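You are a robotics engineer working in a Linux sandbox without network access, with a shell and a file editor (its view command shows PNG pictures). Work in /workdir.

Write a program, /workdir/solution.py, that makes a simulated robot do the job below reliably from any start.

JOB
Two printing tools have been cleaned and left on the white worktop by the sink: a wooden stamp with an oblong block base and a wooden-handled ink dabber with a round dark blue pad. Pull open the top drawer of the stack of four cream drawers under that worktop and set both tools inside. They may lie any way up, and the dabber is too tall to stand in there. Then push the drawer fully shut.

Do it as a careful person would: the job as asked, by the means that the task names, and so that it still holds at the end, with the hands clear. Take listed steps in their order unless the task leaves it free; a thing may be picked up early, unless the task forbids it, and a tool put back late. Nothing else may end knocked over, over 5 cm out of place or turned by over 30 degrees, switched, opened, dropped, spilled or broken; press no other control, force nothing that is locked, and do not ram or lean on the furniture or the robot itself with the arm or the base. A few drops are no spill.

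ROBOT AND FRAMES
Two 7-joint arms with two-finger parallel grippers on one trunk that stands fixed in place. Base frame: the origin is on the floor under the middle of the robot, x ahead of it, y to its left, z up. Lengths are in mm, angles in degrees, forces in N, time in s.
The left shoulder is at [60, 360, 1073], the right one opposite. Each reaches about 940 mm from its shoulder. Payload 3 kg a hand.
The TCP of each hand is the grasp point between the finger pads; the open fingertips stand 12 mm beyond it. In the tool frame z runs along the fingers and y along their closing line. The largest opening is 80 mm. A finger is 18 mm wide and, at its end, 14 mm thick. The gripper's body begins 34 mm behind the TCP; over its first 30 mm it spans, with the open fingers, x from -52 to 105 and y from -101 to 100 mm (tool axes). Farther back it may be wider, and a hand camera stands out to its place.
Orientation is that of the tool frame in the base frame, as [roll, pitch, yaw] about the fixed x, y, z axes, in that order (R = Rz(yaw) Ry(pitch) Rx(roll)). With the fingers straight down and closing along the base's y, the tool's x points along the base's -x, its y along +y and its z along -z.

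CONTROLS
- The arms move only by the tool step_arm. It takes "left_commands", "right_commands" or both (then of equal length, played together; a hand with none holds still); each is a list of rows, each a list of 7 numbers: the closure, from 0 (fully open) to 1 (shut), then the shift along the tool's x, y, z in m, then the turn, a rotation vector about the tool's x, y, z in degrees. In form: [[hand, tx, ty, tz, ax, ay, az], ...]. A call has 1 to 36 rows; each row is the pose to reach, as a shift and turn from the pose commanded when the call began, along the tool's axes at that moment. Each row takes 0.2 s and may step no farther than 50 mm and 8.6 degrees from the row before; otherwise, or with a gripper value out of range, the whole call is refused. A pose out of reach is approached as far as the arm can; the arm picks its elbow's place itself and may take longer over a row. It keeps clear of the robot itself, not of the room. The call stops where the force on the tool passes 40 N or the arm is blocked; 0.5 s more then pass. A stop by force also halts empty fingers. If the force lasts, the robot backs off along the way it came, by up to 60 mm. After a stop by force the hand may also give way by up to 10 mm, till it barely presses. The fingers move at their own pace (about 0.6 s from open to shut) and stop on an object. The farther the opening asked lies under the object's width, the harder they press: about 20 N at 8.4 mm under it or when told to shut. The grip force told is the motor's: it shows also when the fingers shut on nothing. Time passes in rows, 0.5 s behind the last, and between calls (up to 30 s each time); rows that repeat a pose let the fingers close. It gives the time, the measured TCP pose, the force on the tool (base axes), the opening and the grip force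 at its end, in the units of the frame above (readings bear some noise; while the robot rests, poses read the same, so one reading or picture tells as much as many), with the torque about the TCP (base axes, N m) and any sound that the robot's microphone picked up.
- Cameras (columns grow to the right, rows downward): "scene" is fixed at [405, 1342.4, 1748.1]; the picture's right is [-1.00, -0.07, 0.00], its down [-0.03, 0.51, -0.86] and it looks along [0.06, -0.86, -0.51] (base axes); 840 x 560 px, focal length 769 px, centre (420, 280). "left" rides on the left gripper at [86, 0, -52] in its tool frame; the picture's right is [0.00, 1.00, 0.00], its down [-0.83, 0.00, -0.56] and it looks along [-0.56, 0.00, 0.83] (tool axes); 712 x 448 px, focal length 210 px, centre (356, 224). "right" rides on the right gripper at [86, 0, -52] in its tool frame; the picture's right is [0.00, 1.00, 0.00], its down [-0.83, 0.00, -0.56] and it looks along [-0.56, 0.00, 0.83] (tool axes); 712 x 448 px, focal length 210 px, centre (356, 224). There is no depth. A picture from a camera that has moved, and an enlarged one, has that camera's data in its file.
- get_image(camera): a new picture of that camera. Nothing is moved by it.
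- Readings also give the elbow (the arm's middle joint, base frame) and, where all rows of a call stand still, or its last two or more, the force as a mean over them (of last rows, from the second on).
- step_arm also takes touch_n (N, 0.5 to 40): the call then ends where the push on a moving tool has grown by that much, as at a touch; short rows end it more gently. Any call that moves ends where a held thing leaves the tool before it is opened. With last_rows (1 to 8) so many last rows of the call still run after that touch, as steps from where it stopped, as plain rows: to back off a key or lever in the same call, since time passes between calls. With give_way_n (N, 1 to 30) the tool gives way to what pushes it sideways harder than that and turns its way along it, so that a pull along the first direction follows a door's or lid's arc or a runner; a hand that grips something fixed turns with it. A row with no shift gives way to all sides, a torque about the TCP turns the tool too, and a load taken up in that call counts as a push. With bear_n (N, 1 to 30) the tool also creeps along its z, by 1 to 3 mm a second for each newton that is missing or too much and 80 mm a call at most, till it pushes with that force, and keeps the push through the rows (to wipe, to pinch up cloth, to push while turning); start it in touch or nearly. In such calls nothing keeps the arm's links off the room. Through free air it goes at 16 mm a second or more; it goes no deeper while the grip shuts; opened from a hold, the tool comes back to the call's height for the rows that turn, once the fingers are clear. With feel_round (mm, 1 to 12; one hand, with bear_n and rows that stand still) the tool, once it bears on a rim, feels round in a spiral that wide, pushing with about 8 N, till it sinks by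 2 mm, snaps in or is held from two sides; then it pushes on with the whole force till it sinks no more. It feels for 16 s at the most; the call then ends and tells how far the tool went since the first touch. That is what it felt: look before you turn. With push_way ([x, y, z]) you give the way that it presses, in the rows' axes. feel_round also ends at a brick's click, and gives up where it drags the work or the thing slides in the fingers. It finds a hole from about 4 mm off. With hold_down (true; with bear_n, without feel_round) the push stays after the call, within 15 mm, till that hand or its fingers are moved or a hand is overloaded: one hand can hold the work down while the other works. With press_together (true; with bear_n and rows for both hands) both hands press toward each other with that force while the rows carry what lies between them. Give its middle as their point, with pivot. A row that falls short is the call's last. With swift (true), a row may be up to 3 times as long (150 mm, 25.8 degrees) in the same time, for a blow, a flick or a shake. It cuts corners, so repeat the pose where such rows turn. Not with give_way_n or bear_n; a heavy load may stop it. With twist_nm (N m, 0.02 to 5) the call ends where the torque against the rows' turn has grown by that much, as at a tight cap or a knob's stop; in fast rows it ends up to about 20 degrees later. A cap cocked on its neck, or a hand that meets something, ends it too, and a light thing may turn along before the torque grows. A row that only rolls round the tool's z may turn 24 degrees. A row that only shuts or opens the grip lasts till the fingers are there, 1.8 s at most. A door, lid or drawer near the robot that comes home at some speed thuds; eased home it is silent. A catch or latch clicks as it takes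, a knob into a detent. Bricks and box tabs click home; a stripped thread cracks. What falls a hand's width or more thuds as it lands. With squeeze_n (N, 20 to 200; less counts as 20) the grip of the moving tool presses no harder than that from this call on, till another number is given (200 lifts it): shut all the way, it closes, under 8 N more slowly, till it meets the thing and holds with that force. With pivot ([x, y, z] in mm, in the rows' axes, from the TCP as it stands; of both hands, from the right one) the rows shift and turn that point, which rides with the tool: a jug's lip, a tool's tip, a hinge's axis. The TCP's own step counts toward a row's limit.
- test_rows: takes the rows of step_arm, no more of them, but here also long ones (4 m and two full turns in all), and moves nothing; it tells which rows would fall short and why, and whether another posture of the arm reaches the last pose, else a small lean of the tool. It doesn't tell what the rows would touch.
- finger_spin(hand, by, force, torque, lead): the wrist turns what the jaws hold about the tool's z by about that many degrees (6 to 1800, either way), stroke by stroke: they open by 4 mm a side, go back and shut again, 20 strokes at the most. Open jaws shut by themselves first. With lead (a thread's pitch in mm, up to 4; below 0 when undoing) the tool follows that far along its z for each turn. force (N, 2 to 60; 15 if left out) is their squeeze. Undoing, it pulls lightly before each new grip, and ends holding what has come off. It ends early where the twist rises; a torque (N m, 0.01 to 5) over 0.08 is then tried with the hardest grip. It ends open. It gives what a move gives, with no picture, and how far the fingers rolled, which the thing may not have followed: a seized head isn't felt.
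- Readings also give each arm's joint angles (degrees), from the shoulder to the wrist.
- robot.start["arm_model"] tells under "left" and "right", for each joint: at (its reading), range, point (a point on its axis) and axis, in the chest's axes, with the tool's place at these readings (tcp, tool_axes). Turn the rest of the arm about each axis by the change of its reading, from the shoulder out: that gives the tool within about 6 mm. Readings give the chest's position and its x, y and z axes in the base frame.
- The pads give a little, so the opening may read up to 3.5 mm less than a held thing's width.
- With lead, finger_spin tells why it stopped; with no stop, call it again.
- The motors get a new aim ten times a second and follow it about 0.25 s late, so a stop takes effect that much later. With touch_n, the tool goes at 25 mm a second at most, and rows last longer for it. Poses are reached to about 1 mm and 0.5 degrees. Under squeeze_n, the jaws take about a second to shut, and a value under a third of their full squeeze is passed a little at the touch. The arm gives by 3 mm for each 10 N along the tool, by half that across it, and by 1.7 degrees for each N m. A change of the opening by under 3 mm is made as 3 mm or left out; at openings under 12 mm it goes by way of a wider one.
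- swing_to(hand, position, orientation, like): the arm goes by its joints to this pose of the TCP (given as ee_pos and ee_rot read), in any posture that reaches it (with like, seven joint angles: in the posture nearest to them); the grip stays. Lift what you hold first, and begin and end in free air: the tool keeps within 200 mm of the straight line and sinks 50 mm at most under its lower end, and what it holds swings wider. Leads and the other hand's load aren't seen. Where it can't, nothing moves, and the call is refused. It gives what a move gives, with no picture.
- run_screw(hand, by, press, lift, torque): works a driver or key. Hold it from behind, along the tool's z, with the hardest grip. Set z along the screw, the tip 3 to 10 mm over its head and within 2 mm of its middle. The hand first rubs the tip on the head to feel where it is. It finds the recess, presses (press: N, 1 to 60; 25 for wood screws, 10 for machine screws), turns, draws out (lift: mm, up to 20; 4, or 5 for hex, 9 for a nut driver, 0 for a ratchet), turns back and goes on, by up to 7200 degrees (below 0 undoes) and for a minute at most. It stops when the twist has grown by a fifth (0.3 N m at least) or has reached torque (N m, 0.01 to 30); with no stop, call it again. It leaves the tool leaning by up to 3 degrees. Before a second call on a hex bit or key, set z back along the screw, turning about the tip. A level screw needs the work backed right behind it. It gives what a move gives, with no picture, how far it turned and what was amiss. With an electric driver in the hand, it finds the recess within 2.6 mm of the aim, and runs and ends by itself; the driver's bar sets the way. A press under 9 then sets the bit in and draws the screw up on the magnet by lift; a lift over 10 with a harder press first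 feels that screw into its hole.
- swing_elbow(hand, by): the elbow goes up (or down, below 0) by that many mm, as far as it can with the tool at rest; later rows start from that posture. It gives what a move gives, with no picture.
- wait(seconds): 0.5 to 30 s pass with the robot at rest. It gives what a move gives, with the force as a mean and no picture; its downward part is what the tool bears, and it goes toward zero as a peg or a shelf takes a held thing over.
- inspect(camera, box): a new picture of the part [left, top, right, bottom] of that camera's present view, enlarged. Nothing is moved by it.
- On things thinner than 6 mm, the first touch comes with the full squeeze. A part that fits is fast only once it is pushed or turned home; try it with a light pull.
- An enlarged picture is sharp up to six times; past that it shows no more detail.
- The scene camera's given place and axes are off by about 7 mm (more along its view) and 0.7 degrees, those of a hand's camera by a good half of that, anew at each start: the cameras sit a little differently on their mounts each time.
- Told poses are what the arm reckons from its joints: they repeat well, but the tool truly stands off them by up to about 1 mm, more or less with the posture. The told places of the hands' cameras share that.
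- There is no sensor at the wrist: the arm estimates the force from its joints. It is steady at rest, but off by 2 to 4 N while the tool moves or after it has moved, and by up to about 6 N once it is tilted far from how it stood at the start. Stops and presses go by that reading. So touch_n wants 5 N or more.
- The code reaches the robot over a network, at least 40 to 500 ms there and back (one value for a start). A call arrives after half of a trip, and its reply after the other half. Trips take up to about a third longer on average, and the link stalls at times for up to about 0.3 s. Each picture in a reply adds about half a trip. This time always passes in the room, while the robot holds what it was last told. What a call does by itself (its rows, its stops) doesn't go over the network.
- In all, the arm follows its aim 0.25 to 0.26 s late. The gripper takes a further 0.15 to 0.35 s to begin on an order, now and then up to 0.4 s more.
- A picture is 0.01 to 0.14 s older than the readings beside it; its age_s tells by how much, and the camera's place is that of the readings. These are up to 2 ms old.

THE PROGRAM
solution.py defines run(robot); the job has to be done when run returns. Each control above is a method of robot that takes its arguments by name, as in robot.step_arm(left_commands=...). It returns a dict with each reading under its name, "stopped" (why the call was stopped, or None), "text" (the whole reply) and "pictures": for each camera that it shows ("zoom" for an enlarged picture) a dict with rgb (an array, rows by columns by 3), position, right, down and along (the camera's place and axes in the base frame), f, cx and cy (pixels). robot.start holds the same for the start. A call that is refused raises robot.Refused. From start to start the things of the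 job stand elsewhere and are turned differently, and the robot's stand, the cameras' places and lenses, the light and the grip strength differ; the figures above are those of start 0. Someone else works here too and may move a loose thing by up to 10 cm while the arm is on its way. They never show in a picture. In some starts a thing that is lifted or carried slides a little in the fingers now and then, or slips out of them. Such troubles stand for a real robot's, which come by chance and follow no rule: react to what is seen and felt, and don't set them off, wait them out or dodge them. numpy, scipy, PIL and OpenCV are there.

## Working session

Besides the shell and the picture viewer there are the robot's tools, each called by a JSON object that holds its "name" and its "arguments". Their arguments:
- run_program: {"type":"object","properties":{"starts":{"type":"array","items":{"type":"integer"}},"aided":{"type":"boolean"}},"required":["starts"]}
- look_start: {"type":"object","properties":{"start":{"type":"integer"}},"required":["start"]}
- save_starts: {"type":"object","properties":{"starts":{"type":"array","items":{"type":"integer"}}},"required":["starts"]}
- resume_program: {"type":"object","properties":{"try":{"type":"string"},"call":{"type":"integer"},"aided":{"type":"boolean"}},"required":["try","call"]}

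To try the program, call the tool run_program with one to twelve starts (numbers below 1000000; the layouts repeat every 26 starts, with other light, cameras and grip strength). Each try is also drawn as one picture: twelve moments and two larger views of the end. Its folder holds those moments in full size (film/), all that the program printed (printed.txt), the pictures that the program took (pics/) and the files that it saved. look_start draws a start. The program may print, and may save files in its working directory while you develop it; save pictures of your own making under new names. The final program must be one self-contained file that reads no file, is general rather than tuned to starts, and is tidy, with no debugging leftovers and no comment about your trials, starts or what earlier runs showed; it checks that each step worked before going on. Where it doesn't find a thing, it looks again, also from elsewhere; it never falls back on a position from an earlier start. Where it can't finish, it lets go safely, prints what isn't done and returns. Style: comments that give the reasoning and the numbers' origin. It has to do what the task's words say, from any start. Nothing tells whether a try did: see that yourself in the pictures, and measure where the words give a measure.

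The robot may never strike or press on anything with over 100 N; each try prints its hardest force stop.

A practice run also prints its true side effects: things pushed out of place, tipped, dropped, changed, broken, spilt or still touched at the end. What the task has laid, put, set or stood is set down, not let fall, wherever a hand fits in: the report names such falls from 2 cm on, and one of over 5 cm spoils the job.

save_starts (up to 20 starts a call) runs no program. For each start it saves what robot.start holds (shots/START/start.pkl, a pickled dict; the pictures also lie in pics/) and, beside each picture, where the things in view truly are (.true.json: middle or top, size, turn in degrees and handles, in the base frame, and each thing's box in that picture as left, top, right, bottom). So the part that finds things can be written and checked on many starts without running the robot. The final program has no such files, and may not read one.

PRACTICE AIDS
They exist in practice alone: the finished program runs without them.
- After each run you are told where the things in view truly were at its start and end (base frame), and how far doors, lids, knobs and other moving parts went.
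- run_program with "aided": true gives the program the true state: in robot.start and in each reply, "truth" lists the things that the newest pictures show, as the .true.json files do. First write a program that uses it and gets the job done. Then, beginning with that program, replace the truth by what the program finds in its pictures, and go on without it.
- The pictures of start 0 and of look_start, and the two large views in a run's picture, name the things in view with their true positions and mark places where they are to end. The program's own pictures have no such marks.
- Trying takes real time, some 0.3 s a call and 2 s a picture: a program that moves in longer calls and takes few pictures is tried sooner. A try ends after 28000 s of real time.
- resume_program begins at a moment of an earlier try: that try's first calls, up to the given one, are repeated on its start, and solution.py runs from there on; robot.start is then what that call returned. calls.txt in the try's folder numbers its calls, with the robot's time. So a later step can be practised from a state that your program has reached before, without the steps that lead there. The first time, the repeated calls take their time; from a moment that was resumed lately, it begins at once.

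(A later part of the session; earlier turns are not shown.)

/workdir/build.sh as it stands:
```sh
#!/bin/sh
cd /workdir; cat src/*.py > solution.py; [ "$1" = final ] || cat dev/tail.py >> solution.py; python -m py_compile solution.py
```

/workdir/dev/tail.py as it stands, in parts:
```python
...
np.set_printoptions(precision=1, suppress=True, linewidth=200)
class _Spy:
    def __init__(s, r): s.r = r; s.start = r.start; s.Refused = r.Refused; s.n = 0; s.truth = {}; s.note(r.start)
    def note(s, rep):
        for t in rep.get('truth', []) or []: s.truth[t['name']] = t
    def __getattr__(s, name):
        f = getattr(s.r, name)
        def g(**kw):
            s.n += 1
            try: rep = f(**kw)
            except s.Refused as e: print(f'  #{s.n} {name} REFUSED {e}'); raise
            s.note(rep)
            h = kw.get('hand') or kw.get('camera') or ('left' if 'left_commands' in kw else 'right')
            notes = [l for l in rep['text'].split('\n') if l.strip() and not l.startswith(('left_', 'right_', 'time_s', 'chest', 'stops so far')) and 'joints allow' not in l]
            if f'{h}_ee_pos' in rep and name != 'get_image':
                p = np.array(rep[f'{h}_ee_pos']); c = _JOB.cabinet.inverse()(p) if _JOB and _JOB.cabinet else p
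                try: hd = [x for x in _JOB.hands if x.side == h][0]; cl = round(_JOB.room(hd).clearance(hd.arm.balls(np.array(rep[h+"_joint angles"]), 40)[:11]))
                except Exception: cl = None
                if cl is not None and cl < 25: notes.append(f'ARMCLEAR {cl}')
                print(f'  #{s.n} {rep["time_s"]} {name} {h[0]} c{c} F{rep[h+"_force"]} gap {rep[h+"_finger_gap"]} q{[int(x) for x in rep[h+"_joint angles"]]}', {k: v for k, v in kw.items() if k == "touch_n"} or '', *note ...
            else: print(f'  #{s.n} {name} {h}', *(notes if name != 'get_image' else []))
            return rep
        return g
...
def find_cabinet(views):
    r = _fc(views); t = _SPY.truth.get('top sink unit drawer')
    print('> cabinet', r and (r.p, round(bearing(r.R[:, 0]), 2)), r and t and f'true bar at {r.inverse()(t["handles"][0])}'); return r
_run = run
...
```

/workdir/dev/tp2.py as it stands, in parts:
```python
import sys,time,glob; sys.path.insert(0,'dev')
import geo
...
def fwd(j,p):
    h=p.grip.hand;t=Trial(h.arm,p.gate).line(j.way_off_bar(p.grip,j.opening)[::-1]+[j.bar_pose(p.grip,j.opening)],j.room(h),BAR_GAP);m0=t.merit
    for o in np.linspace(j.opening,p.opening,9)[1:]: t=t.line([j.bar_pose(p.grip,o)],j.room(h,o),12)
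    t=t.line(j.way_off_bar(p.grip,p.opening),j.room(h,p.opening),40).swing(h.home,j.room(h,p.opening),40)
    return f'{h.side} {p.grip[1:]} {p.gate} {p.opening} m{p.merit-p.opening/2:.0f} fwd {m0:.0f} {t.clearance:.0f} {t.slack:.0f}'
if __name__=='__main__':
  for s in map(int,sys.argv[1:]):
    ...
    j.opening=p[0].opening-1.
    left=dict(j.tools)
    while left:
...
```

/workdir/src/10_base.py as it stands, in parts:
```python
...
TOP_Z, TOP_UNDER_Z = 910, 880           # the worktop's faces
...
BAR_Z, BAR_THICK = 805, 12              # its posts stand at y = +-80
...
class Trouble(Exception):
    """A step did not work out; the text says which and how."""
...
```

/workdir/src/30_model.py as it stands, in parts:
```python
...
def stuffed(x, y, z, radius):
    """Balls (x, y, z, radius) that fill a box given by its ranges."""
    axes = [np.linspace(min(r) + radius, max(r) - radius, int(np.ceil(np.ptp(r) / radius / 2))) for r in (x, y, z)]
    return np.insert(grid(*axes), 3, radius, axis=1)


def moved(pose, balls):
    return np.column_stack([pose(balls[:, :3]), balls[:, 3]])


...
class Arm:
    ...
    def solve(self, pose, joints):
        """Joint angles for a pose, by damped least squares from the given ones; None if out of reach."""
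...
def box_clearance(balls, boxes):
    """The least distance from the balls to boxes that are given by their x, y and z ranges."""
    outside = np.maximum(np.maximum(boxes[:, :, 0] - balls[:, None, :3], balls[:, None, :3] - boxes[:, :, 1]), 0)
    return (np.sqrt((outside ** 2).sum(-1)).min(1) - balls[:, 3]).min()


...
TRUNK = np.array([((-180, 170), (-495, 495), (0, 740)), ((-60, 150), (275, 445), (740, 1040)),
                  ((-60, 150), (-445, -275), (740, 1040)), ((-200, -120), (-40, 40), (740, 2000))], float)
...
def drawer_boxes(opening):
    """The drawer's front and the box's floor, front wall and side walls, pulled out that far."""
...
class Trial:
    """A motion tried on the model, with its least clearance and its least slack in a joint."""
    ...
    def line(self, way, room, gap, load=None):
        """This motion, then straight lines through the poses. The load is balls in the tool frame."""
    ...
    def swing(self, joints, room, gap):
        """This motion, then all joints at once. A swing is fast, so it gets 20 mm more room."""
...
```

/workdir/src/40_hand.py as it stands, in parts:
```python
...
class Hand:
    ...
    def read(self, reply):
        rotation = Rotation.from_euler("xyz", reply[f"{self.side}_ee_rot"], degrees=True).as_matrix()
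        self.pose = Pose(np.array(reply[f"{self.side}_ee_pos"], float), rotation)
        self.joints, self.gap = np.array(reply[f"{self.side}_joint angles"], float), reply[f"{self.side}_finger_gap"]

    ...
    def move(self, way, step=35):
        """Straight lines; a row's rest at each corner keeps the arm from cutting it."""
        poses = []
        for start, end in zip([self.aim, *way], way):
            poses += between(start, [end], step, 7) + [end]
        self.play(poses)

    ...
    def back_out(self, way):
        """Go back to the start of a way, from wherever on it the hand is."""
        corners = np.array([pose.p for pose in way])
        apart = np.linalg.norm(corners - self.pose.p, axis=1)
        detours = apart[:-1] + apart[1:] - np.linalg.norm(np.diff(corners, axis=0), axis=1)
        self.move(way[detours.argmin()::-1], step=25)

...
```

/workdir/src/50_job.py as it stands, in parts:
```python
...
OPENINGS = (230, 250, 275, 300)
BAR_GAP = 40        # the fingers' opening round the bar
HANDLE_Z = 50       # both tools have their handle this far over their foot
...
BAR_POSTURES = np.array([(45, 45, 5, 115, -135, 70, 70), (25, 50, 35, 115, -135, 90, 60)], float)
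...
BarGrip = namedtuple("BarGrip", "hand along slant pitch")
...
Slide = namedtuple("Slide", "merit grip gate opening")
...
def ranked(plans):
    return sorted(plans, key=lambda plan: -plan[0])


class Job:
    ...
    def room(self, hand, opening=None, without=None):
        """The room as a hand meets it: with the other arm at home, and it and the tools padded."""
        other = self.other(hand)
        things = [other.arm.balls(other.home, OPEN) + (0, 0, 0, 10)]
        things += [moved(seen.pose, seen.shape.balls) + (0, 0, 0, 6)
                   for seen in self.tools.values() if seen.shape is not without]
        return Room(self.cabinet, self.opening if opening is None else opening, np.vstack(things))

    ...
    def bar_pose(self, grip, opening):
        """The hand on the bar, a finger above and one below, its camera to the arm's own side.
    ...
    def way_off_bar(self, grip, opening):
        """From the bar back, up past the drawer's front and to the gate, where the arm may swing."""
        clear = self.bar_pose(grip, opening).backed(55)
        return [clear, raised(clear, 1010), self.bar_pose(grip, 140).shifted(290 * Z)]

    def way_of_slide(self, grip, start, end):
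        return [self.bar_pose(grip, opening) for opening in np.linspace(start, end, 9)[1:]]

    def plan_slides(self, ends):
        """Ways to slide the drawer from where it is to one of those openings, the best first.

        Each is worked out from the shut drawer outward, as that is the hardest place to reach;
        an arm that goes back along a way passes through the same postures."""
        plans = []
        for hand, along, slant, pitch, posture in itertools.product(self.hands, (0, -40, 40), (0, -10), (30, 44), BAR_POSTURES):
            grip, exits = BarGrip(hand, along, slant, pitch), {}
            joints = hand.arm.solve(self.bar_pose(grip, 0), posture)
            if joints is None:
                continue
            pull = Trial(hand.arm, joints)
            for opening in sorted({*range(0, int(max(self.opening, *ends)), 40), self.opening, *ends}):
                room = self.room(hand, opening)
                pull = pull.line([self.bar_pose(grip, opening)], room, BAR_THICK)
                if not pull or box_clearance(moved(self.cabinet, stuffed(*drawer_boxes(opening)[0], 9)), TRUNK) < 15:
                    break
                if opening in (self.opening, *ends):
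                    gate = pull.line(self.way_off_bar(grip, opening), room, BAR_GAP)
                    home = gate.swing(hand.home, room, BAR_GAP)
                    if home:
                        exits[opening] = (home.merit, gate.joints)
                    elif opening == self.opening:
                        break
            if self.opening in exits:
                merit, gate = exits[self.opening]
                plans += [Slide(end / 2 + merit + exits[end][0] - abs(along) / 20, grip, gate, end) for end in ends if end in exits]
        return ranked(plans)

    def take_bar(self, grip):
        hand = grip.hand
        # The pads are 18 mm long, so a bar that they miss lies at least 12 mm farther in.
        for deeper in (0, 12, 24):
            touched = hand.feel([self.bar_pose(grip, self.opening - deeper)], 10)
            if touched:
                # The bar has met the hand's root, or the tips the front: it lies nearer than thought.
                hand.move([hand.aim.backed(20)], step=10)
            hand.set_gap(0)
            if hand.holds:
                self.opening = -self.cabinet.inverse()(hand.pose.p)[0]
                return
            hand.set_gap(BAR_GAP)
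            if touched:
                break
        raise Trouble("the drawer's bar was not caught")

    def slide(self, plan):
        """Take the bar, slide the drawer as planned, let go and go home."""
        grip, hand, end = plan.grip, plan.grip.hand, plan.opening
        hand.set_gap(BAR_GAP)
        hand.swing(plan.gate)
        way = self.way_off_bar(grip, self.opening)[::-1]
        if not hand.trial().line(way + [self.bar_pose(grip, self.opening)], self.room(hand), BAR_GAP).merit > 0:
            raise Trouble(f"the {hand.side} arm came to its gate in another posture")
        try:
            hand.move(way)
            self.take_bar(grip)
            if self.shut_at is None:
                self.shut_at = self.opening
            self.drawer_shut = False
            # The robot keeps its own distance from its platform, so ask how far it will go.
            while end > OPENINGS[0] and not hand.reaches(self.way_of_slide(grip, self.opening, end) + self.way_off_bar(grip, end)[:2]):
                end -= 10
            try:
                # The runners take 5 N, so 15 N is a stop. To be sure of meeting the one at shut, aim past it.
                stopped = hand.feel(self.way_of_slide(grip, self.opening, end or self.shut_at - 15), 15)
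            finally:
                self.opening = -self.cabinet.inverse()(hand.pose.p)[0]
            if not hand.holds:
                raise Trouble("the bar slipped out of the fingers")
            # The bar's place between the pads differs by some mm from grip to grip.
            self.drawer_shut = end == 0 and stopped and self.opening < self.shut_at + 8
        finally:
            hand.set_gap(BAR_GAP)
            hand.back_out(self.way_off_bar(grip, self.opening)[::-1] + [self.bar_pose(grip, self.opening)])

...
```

```bash
cd /workdir && sed -i 's/int(max(self.opening, \*ends)), 40)/int(max(self.opening, *ends)), 20)/' src/50_job.py && sed -i 's/np.linspace(j.opening,p.opening,9)/np.linspace(j.opening,p.opening,17)/' dev/tp2.py && ./build.sh; export OMP_NUM_THREADS=1 OPENBLAS_NUM_THREADS=1; (python dev/tp2.py $(seq 0 12) > /tmp/a.txt 2>&1 & python dev/tp2.py $(seq 13 25) > /tmp/b.txt 2>&1; wait); cat /tmp/a.txt /tmp/b.txt | sed 's/\. / /g; s/\.\]/]/g; s/  */ /g'
```

```text
0 homes [330 400] [ 290 -340] 81 right (0, 0, 44) [ -1 0 64 124 -67 50 16] 300 m41 fwd 24 7 20 4.2s
 stamp left 21 [193 -17 959] h0 t15 -> (23, 35, '[-60 -85 815] h0 t15') 5.4s
 ink dabber right 16 [ 320 -165 970] h0 t45 -> (29, 35, '[-138 85 787] h0 t-25') 3.1s
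 shut 0 [] 0.2s
1 homes [330 400] [ 330 -400] 137 right (0, 0, 30) [ 3 -4 51 129 -79 44 23] 300 m48 fwd 24 13 20 6.0s
 ink dabber right 18 [ 79 -162 970] h0 t45 -> (29, 35, '[-138 -85 787] h0 t-25') 4.1s
 stamp left 18 [242 7 959] h0 t30 -> (18, 35, '[-45 -85 815] h0 t30') 5.5s
 shut 5 left (0, 0, 44) [ 40 -21 -1 148 -76 31 10] 0 m31 fwd 4 2 4 0.9s
2 homes [330 400] [ 330 -400] 106 left (0, 0, 44) [ 5 -11 52 133 -60 40 12] 300 m41 fwd 24 7 20 5.1s
 stamp right 21 [132 -7 959] h0 t15 -> (23, 35, '[-60 -85 815] h0 t15') 5.3s
 ink dabber right 18 [ 221 -220 970] h0 t45 -> (34, 35, '[-138 85 787] h0 t-25') 3.0s
 shut 0 [] 0.2s
3 homes [330 400] [ 330 -400] 106 left (0, 0, 44) [ 5 -11 52 133 -60 40 12] 300 m41 fwd 24 7 20 5.9s
 stamp right 21 [152 60 959] h0 t15 -> (23, 35, '[-60 85 815] h0 t15') 6.1s
 ink dabber right 18 [ 45 -87 970] h-15 t45 -> (34, 35, '[-138 -85 787] h0 t-25') 2.3s
 shut 0 [] 0.2s
4 homes [330 400] [ 330 -280] 69 right (0, 0, 44) [ 12 -18 50 138 -53 41 11] 300 m41 fwd 24 7 20 5.0s
 stamp left 23 [ 29 56 959] h0 t15 -> (23, 35, '[-60 -85 815] h0 t15') 4.2s
 ink dabber right 18 [ 26 -211 970] h-15 t45 -> (33, 35, '[-138 85 787] h0 t-25') 2.1s
 shut 0 [] 0.2s
5 homes [330 400] [ 330 -400] 70 left (0, 0, 44) [ 11 -17 51 137 -53 41 12] 300 m41 fwd 24 7 20 4.5s
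 stamp left 23 [ 27 193 959] h0 t15 -> (23, 35, '[-60 -85 815] h0 t15') 5.4s
 ink dabber right 18 [170 -52 970] h0 t45 -> (34, 35, '[-138 85 787] h0 t-25') 2.7s
 shut 0 [] 0.2s
6 homes [330 400] [ 330 -340] 93 right (0, 0, 44) [ 20 -25 39 146 -52 36 9] 300 m41 fwd 24 7 20 5.4s
 stamp right 21 [ 234 -103 959] h0 t15 -> (23, 35, '[-60 -85 815] h0 t15') 6.0s
 ink dabber right 18 [ 120 -230 970] h-15 t45 -> (34, 35, '[-138 85 787] h0 t-25') 3.3s
 shut 0 [] 0.2s
7 homes [330 400] [ 330 -400] 144 left (0, 0, 44) [ 12 -19 41 141 -58 33 9] 300 m41 fwd 24 7 20 6.8s
 stamp right 20 [257 -30 959] h0 t15 -> (23, 35, '[-60 -85 815] h0 t15') 6.1s
 ink dabber right 17 [ 304 -117 970] h0 t45 -> (34, 35, '[-138 85 787] h0 t-25') 3.0s
 shut 0 [] 0.2s
8 homes [330 400] [ 330 -340] 93 right (0, 0, 44) [ 20 -25 39 146 -52 36 8] 300 m41 fwd 24 7 20 5.2s
 stamp left 22 [ 69 159 959] h0 t15 -> (23, 35, '[-60 -85 815] h0 t15') 5.4s
 ink dabber right 18 [191 -45 970] h0 t45 -> (34, 35, '[-138 85 787] h0 t-25') 2.7s
 shut 0 [] 0.2s
9 homes [330 400] [ 330 -400] 60 left (0, 0, 44) [ 47 -3 22 127 -64 54 18] 300 m41 fwd 24 7 20 3.8s
 stamp left 21 [206 138 959] h0 t15 -> (23, 35, '[-60 -85 815] h0 t15') 5.8s
 ink dabber right 17 [ 316 -163 970] h0 t45 -> (34, 35, '[-138 85 787] h0 t-25') 2.9s
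 shut 0 [] 0.2s
10 homes [330 400] [ 330 -280] 69 right (0, 0, 44) [ 12 -18 50 138 -53 41 11] 300 m41 fwd 24 7 20 4.3s
 stamp right 21 [ 27 -80 959] h-15 t15 -> (23, 35, '[-60 -85 815] h0 t15') 4.4s
 ink dabber right 19 [ 49 -166 970] h0 t45 -> (34, 35, '[-138 85 787] h0 t-25') 2.1s
 shut 0 [] 0.2s
11 homes [330 400] [ 330 -400] 84 left (0, 0, 44) [ 43 9 25 114 -67 56 16] 300 m42 fwd 24 7 20 4.1s
 ink dabber left 17 [244 188 970] h0 t45 -> (34, 35, '[-138 85 787] h0 t-25') 4.6s
 stamp left 13 [331 216 967] h0 t45 -> (19, 35, '[-60 -85 823] h-30 t45') 5.1s
 shut 0 [] 0.2s
12 homes [330 400] [ 330 -400] 145 left (0, 0, 44) [ 12 -19 41 141 -58 33 9] 300 m41 fwd 24 7 20 6.0s
 stamp left 22 [ 31 129 959] h0 t15 -> (23, 35, '[-60 -85 815] h0 t15') 4.6s
 ink dabber right 18 [121 7 970] h0 t45 -> (29, 35, '[-101 85 787] h0 t-15') 2.5s
 shut 0 [] 0.1s
13 homes [330 400] [ 330 -400] 60 left (0, 0, 44) [ 47 -3 22 127 -64 54 18] 300 m41 fwd 24 7 20 3.4s
 ink dabber right 18 [247 -43 970] h0 t45 -> (34, 35, '[-138 -85 787] h0 t-25') 4.2s
 stamp left 18 [357 231 959] h0 t30 -> (21, 35, '[-60 -85 815] h0 t30') 5.6s
 shut 8 left (40, 0, 44) [-29 38 109 132 -90 85 25] 0 m39 fwd 12 2 20 1.1s
14 homes [330 400] [ 330 -340] 93 right (0, 0, 44) [ 20 -25 39 146 -52 36 9] 300 m41 fwd 24 7 20 5.5s
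 stamp left 22 [142 126 959] h0 t15 -> (23, 35, '[-60 -85 815] h0 t15') 5.9s
 ink dabber right 18 [179 -46 970] h0 t45 -> (34, 35, '[-138 85 787] h0 t-25') 2.3s
 shut 0 [] 0.2s
15 homes [330 400] [ 330 -400] 0 [] 0.5s
16 homes [330 400] [ 330 -400] 106 left (0, 0, 44) [ 5 -11 52 133 -60 40 12] 300 m41 fwd 24 7 20 5.3s
 ink dabber right 17 [243 -23 970] h0 t45 -> (34, 35, '[-138 -85 787] h0 t-25') 4.4s
 stamp left 18 [264 84 959] h0 t30 -> (20, 35, '[-60 -85 815] h0 t30') 5.0s
 shut 8 left (40, 0, 44) [-46 37 115 137 -91 76 21] 0 m39 fwd 12 2 20 1.1s
17 homes [330 400] [ 330 -400] 104 left (0, 0, 30) [ 42 5 18 120 -79 51 23] 300 m48 fwd 24 13 20 5.1s
 stamp left 21 [122 202 959] h0 t15 -> (23, 35, '[-60 -85 815] h0 t15') 5.7s
 ink dabber right 18 [146 -85 970] h0 t45 -> (30, 35, '[-138 85 787] h0 t-25') 2.6s
 shut 0 [] 0.3s
18 homes [330 400] [ 330 -400] 0 [] 0.9s
19 homes [330 400] [ 330 -400] 70 left (0, 0, 44) [ 11 -17 51 137 -53 41 12] 300 m41 fwd 24 7 20 3.9s
 stamp left 22 [ 87 181 959] h0 t15 -> (23, 35, '[-60 -85 815] h0 t15') 4.7s
 ink dabber right 19 [149 -56 970] h0 t45 -> (34, 35, '[-138 85 787] h0 t-25') 2.3s
 shut 0 [] 0.2s
20 homes [330 400] [ 330 -400] 0 [] 0.4s
21 homes [330 400] [ 330 -400] 177 left (0, 0, 30) [ 5 -12 44 136 -78 36 23] 300 m48 fwd 24 13 20 6.6s
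 stamp left 20 [194 60 959] h0 t15 -> (19, 35, '[-60 85 815] h0 t15') 5.0s
 ink dabber right 18 [103 -4 970] h0 t45 -> (30, 35, '[-138 -85 787] h0 t-25') 2.5s
 shut 0 [] 0.2s
22 homes [330 400] [ 330 -400] 106 left (0, 0, 44) [ 5 -11 52 133 -60 40 12] 300 m41 fwd 24 7 20 5.0s
 stamp right 22 [ 48 -33 959] h0 t15 -> (23, 35, '[-60 -85 815] h0 t15') 5.4s
 ink dabber right 17 [ 68 -221 970] h-30 t45 -> (34, 35, '[-138 85 787] h0 t-25') 2.3s
 shut 0 [] 0.2s
23 homes [330 400] [ 330 -400] 104 left (0, 0, 30) [ 42 5 18 120 -79 51 23] 300 m48 fwd 24 13 20 5.3s
 stamp left 20 [197 274 959] h0 t15 -> (23, 35, '[-60 -85 815] h0 t15') 5.8s
 ink dabber right 18 [163 -36 970] h0 t45 -> (29, 35, '[-138 85 787] h0 t-25') 2.7s
 shut 0 [] 0.2s
24 homes [330 400] [ 330 -340] 94 right (0, 0, 44) [ 20 -25 39 146 -52 36 9] 300 m41 fwd 24 7 20 5.0s
 stamp left 21 [232 67 959] h0 t15 -> (23, 35, '[-60 -85 815] h0 t15') 5.5s
 ink dabber right 18 [ 207 -135 970] h0 t45 -> (34, 35, '[-138 85 787] h0 t-25') 2.8s
 shut 0 [] 0.2s
25 homes [330 400] [ 330 -400] 96 left (0, 0, 30) [ -6 -8 54 130 -57 72 31] 300 m47 fwd 24 13 20 3.8s
 stamp left 23 [ 40 94 959] h0 t15 -> (22, 35, '[-75 -85 815] h-30 t15') 5.2s
 ink dabber right 16 [ 84 -224 970] h0 t45 -> (34, 35, '[-138 85 787] h0 t-25') 3.0s
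 shut 0 [] 0.3s
```

```bash
cd /workdir && python - <<'EOF'
p='src/50_job.py';s=open(p).read()
a=s.index('    def way_of_slide(');b=s.index('    def take_bar(')
s=s[:a]+'''    def way_to_bar(self, grip):
        return self.way_off_bar(grip, self.opening)[::-1] + [self.bar_pose(grip, self.opening)]

    def way_of_slide(self, grip, end):
        return [self.bar_pose(grip, opening) for opening in np.linspace(self.opening, end, 9)[1:]]

    def try_slide(self, trial, grip, start, end):
        """The trial, then the drawer slid from one opening to another; its front has to miss the robot too."""
        for opening in np.linspace(start, end, int(abs(end - start) // 20) + 2)[1:]:
            trial = trial.line([self.bar_pose(grip, opening)], self.room(grip.hand, opening), BAR_THICK)
            front = moved(self.cabinet, stuffed(*drawer_boxes(opening)[0], 9))
            trial.clearance = min(trial.clearance, box_clearance(front, TRUNK) - 10)
            if not trial:
                break
        return trial

    def plan_slides(self, ends):
        """Ways to slide the drawer from where it is to one of those openings, the best first."""
        plans = []
        for hand, along, slant, pitch, posture in itertools.product(self.hands, (0, -40, 40), (0, -10), (30, 44), BAR_POSTURES):
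            grip, room = BarGrip(hand, along, slant, pitch), self.room(hand, self.opening)
            # The shut drawer is the hardest place to reach, so the gate's posture is worked out from there.
            joints = hand.arm.solve(self.bar_pose(grip, 0), posture)
            if joints is None:
                continue
            gate = self.try_slide(Trial(hand.arm, joints), grip, 0, self.opening)
            gate = gate.line(self.way_off_bar(grip, self.opening), room, BAR_GAP)
            if not gate:
                continue
            # Then all of it is tried in the order in which the arm will do it.
            entry = Trial(hand.arm, hand.home).swing(gate.joints, room, BAR_GAP).line(self.way_to_bar(grip), room, BAR_GAP)
            for start, end in zip([self.opening, *ends], ends):
                entry, room = self.try_slide(entry, grip, start, end), self.room(hand, end)
                whole = entry.line(self.way_off_bar(grip, end), room, BAR_GAP).swing(hand.home, room, BAR_GAP)
                if whole:
                    plans.append(Slide(end / 4 + whole.merit - abs(along) / 40, grip, gate.joints, end))
        return ranked(plans)

'''+s[b:]
s=s.replace('''        way = self.way_off_bar(grip, self.opening)[::-1]
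        if not hand.trial().line(way + [self.bar_pose(grip, self.opening)], self.room(hand), BAR_GAP).merit > 0:
            raise Trouble(f"the {hand.side} arm came to its gate in another posture")
        try:
            hand.move(way)
''','''        if np.abs(hand.joints - plan.gate).max() > 15:
            raise Trouble(f"the {hand.side} arm came to its gate in another posture")
        try:
            hand.move(self.way_to_bar(grip)[:-1])
''')
s=s.replace("self.way_of_slide(grip, self.opening, end)","self.way_of_slide(grip, end)").replace("self.way_of_slide(grip, self.opening, end or","self.way_of_slide(grip, end or")
s=s.replace("hand.back_out(self.way_off_bar(grip, self.opening)[::-1] + [self.bar_pose(grip, self.opening)])","hand.back_out(self.way_to_bar(grip))")
s=s.replace('''        """The room as a hand meets it: with the other arm at home, and it and the tools padded."""''','''        """The room as a hand meets it: with the other arm at home, and it and the tools padded.

        Tools in the drawer ride with it, so they are left out where its opening is given."""''')
s=s.replace('''                   for seen in self.tools.values() if seen.shape is not without]''','''                   for seen in self.tools.values() if seen.shape is not without and (opening is None or seen.level == TOP_Z)]''')
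open(p,'w').write(s)
p='dev/tp2.py';s=open(p).read()
a=s.index('def fwd');b=s.index("if __name__")
s=s[:a]+'''def fwd(j,p): return f'{p.grip.hand.side} {p.grip[1:]} {p.gate} {p.opening} m{p.merit-p.opening/4:.0f}'
'''+s[b:]
s=s.replace("left=dict(j.tools)","left=dict(j.tools) if not os.environ.get('NOT') else {}").replace("import sys,","import os,sys,")
open(p,'w').write(s)
EOF
./build.sh; export NOT=1 OMP_NUM_THREADS=1 OPENBLAS_NUM_THREADS=1; (python dev/tp2.py $(seq 0 12) > /tmp/a.txt 2>&1 & python dev/tp2.py $(seq 13 25) > /tmp/b.txt 2>&1; wait); cat /tmp/a.txt /tmp/b.txt | sed 's/\. / /g; s/\.\]/]/g; s/  */ /g; s/homes [^]]*][^]]*]//' | paste -s -d' \n' | sed 's/^ shut/\nshut/' | head -60
```

```text
0  81 right (0, 0, 44) [ -1 0 64 124 -67 50 16] 300 m17 5.2s  shut 12 right (0, 0, 44) [-21 29 95 123 -88 75 21] 0 m12 2.0s
1  132 right (0, 0, 30) [ 3 -4 51 129 -79 44 23] 300 m23 6.4s  shut 25 right (0, 0, 30) [-35 27 100 129 -97 70 24] 0 m16 3.7s
2  103 left (0, 0, 44) [ 5 -11 52 133 -60 40 12] 300 m17 6.3s  shut 13 left (0, 0, 44) [-36 32 107 131 -89 74 21] 0 m12 2.3s
3  104 left (0, 0, 44) [ 5 -11 52 133 -60 40 12] 300 m17 6.4s  shut 13 left (0, 0, 44) [-36 32 107 131 -89 74 21] 0 m12 2.2s
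4  57 right (0, 0, 44) [ 12 -18 50 138 -53 41 11] 300 m17 5.2s  shut 11 right (0, 0, 44) [-32 39 112 135 -90 86 25] 0 m12 2.1s
5  66 left (0, 0, 44) [ 11 -17 51 137 -53 41 12] 300 m17 5.4s  shut 14 left (0, 0, 44) [-31 39 111 134 -90 86 25] 0 m12 2.5s
6  75 right (0, 0, 44) [ 20 -25 39 146 -52 36 9] 300 m17 5.9s  shut 16 right (0, 0, 44) [-44 45 120 143 -91 87 24] 0 m12 2.6s
7  139 left (0, 0, 44) [ 12 -19 41 141 -58 33 9] 300 m17 7.6s  shut 16 left (0, 0, 44) [-47 39 116 139 -92 77 20] 0 m12 2.9s
8  76 right (0, 0, 44) [ 20 -25 39 146 -52 36 8] 300 m17 5.6s  shut 16 right (0, 0, 44) [-44 45 120 143 -91 87 24] 0 m12 2.4s
9  60 left (0, 0, 44) [ -1 -7 67 127 -59 49 16] 300 m17 4.2s  shut 12 left (0, 0, 44) [-18 35 100 125 -89 85 25] 0 m12 2.0s
10  57 right (0, 0, 44) [ 12 -18 50 138 -53 41 11] 300 m17 4.9s  shut 11 right (0, 0, 44) [-32 39 112 135 -90 86 25] 0 m12 2.0s
11  84 left (0, 0, 44) [ 5 19 68 113 -78 67 19] 300 m17 4.5s  shut 12 left (0, 0, 44) [ -3 34 83 113 -89 80 20] 0 m12 1.9s
12  140 left (0, 0, 44) [ 12 -19 41 141 -58 33 9] 300 m17 6.9s  shut 16 left (0, 0, 44) [-47 39 116 139 -92 77 20] 0 m12 2.3s
13  60 left (0, 0, 44) [ -1 -7 67 127 -59 49 16] 300 m17 4.0s  shut 12 left (0, 0, 44) [-18 35 100 125 -89 85 25] 0 m12 1.9s
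14  74 right (0, 0, 44) [ 20 -25 39 146 -52 36 9] 300 m17 6.0s  shut 16 right (0, 0, 44) [-44 45 120 143 -91 87 24] 0 m12 2.5s
15  0 [] 0.6s 16  103 left (0, 0, 44) [ 5 -11 52 133 -60 40 12] 300 m17 6.2s

shut 13 left (0, 0, 44) [-36 32 107 131 -89 74 21] 0 m12 2.1s 17  103 left (0, 0, 30) [ 42 5 18 120 -79 51 23] 300 m23 5.6s

shut 21 left (0, 0, 30) [-14 23 82 120 -93 69 24] 0 m16 3.2s 18  0 [] 0.7s
19  66 left (0, 0, 44) [ 11 -17 51 137 -53 41 12] 300 m17 5.0s  shut 14 left (0, 0, 44) [-31 39 111 134 -90 86 25] 0 m12 2.4s
20  0 [] 0.6s 21  177 left (0, 0, 30) [ 5 -12 44 136 -78 36 23] 300 m23 7.6s

shut 38 left (0, 0, 30) [ 39 -9 12 136 -83 42 24] 0 m16 4.8s 22  104 left (0, 0, 44) [ 5 -11 52 133 -60 40 12] 300 m17 6.0s

shut 13 left (0, 0, 44) [-36 32 107 131 -89 74 21] 0 m12 2.1s 23  103 left (0, 0, 30) [ 42 5 18 120 -79 51 23] 300 m23 5.8s

shut 21 left (0, 0, 30) [-14 23 82 120 -93 69 24] 0 m16 2.9s 24  76 right (0, 0, 44) [ 20 -25 39 146 -52 36 9] 300 m17 5.3s

shut 16 right (0, 0, 44) [-44 45 120 143 -91 87 24] 0 m12 2.4s 25  96 left (0, 0, 30) [ 37 -5 13 130 -61 76 33] 300 m23 3.9s

shut 24 left (0, 0, 30) [-48 21 106 129 -75 94 39] 0 m17 2.5s
```

```bash
cd /workdir && sed -i 's/^BAR_GAP = 40 /BAR_GAP = 34 /' src/50_job.py && python - <<'EOF'
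p='dev/tail.py';s=open(p).read()
s=s.replace("class _Spy:","""import builtins as _bi
_LOG = open('log.txt', 'w')
def _log(*a): _bi.print(*a, file=_LOG, flush=True)
def print(*a): _bi.print(*a); _log('!!', *a)
class _Spy:""")
h,t=s.split("class _Spy:")
t=t.replace("print(f'","_log(f'").replace("print('> cab","_log('> cab")
open(p,'w').write(h+"class _Spy:"+t)
EOF
./build.sh; grep -n "print" dev/tail.py | cut -c1-120
```

```text
5:np.set_printoptions(precision=1, suppress=True, linewidth=200)
8:def _log(*a): _bi.print(*a, file=_LOG, flush=True)
9:def print(*a): _bi.print(*a); _log('!!', *a)
67:    except Exception: print(_tb.format_exc())
```

{"name": "run_program", "arguments": {"starts": [0,1,5,6,7,8], "aided": true}}

```text
start 0: the program ran to its end; ended at 216 s after 73 calls; force stops 0; side effects: none; picture: runs/011_start0/film.png
truly, at the start (base frame, mm): top sink unit drawer middle [788.0, 123.0, 788.0], slid to 0.0 (shut 0.0, open 455.0); thank you stamp middle [745.0, 106.0, 945.0], turned 147.0 degrees; ink dabber middle [872.0, -42.0, 957.0], turned 164.0 degrees
truly, at the end (base frame, mm): top sink unit drawer middle [788.0, 123.0, 788.0], slid to 0.0 (shut 0.0, open 455.0); thank you stamp middle [769.0, 38.0, 802.0], turned 116.0 degrees; ink dabber middle [700.0, 211.0, 786.0], turned 47.0 degrees
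truly, parts that move: top sink unit drawer slides from 0 (shut) to 455 (open) mm: 0 at the start, 0 to 296.1 on the way, 0 at the end; second sink unit drawer slides from 0 (shut) to 455 (open) mm: 0 at the start, 0 to 0 on the way, 0 at the end; third sink unit drawer slides from 0 (shut) to 455 (open) mm: 0 at the start, 0 to 0 on the way, 0 at the end
Done: both tools are in the drawer and it is shut.

start 1: the program ran to its end; ended at 209 s after 75 calls; force stops 0; side effects: none; picture: runs/011_start1/film.png
truly, at the start (base frame, mm): top sink unit drawer middle [838.0, 73.0, 788.0], slid to 0.0 (shut 0.0, open 455.0); thank you stamp middle [844.0, 80.0, 945.0], turned 42.0 degrees; ink dabber middle [681.0, -89.0, 957.0], turned -79.0 degrees
truly, at the end (base frame, mm): top sink unit drawer middle [838.0, 73.0, 788.0], slid to 0.1 (shut 0.0, open 455.0); thank you stamp middle [790.0, -13.0, 802.0], turned -24.0 degrees; ink dabber middle [732.0, 158.0, 786.0], turned -92.0 degrees
truly, parts that move: top sink unit drawer slides from 0 (shut) to 455 (open) mm: 0 at the start, 0 to 296.6 on the way, 0.1 at the end; second sink unit drawer slides from 0 (shut) to 455 (open) mm: 0 at the start, 0 to 0 on the way, 0 at the end; third sink unit drawer slides from 0 (shut) to 455 (open) mm: 0 at the start, 0 to 0 on the way, 0 at the end
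Done: both tools are in the drawer and it is shut.

start 5: the program ran to its end; ended at 211 s after 74 calls; force stops 0; side effects: none; picture: runs/011_start5/film.png
truly, at the start (base frame, mm): top sink unit drawer middle [738.0, -77.0, 788.0], slid to 0.0 (shut 0.0, open 455.0); thank you stamp middle [529.0, 116.0, 945.0], turned 27.0 degrees; ink dabber middle [672.0, -129.0, 957.0], turned 97.0 degrees
truly, at the end (base frame, mm): top sink unit drawer middle [738.0, -77.0, 788.0], slid to 0.0 (shut 0.0, open 455.0); thank you stamp middle [737.0, -163.0, 802.0], turned 27.0 degrees; ink dabber middle [653.0, 7.0, 786.0], turned 88.0 degrees
truly, parts that move: top sink unit drawer slides from 0 (shut) to 455 (open) mm: 0 at the start, 0 to 297 on the way, 0 at the end; second sink unit drawer slides from 0 (shut) to 455 (open) mm: 0 at the start, 0 to 0 on the way, 0 at the end; third sink unit drawer slides from 0 (shut) to 455 (open) mm: 0 at the start, 0 to 0 on the way, 0 at the end
Done: both tools are in the drawer and it is shut.

start 6: the program ran to its end; ended at 198 s after 73 calls; force stops 0; side effects: none; picture: runs/011_start6/film.png
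truly, at the start (base frame, mm): top sink unit drawer middle [738.0, 23.0, 788.0], slid to 0.0 (shut 0.0, open 455.0); thank you stamp middle [736.0, -80.0, 945.0], turned 69.0 degrees; ink dabber middle [622.0, -207.0, 957.0], turned 31.0 degrees; plastic cup middle [960.0, 55.0, 952.0], turned 90.0 degrees
truly, at the end (base frame, mm): top sink unit drawer middle [738.0, 23.0, 788.0], slid to 0.0 (shut 0.0, open 455.0); thank you stamp middle [739.0, 111.0, 802.0], turned 69.0 degrees; ink dabber middle [657.0, -60.0, 786.0], turned 98.0 degrees
truly, parts that move: top sink unit drawer slides from 0 (shut) to 455 (open) mm: 0 at the start, 0 to 297.3 on the way, 0 at the end; second sink unit drawer slides from 0 (shut) to 455 (open) mm: 0 at the start, 0 to 0 on the way, 0 at the end; third sink unit drawer slides from 0 (shut) to 455 (open) mm: 0 at the start, 0 to 0 on the way, 0 at the end
Done: both tools are in the drawer and it is shut.

start 7: the program ran to its end; ended at 210 s after 75 calls; force stops 0; side effects: none; picture: runs/011_start7/film.png
truly, at the start (base frame, mm): top sink unit drawer middle [788.0, -27.0, 788.0], slid to 0.0 (shut 0.0, open 455.0); thank you stamp middle [809.0, -57.0, 945.0], turned 153.0 degrees; ink dabber middle [856.0, -144.0, 957.0], turned 118.0 degrees; plastic cup middle [1010.0, 85.0, 952.0], turned 90.0 degrees
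truly, at the end (base frame, mm): top sink unit drawer middle [788.0, -27.0, 788.0], slid to 0.0 (shut 0.0, open 455.0); thank you stamp middle [770.0, 52.0, 802.0], turned -178.0 degrees; ink dabber middle [702.0, -120.0, 786.0], turned 86.0 degrees
truly, parts that move: top sink unit drawer slides from 0 (shut) to 455 (open) mm: 0 at the start, 0 to 295.2 on the way, 0 at the end; second sink unit drawer slides from 0 (shut) to 455 (open) mm: 0 at the start, 0 to 0 on the way, 0 at the end; third sink unit drawer slides from 0 (shut) to 455 (open) mm: 0 at the start, 0 to 0 on the way, 0 at the end
Done: both tools are in the drawer and it is shut.

start 8: the program ran to its end; ended at 200 s after 74 calls; force stops 0; side effects: none; picture: runs/011_start8/film.png
truly, at the start (base frame, mm): top sink unit drawer middle [738.0, 23.0, 788.0], slid to 0.0 (shut 0.0, open 455.0); thank you stamp middle [571.0, 182.0, 945.0], turned -138.0 degrees; ink dabber middle [693.0, -22.0, 957.0], turned 65.0 degrees; washing-up liquid middle [1000.0, -130.0, 1022.0], turned -90.0 degrees
truly, at the end (base frame, mm): top sink unit drawer middle [738.0, 23.0, 788.0], slid to 0.0 (shut 0.0, open 455.0); thank you stamp middle [739.0, -64.0, 802.0], turned -139.0 degrees; ink dabber middle [659.0, 104.0, 786.0], turned 94.0 degrees
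truly, parts that move: top sink unit drawer slides from 0 (shut) to 455 (open) mm: 0 at the start, 0 to 296.6 on the way, 0 at the end; second sink unit drawer slides from 0 (shut) to 455 (open) mm: 0 at the start, 0 to 0 on the way, 0 at the end; third sink unit drawer slides from 0 (shut) to 455 (open) mm: 0 at the start, 0 to 0 on the way, 0 at the end
Done: both tools are in the drawer and it is shut.
```

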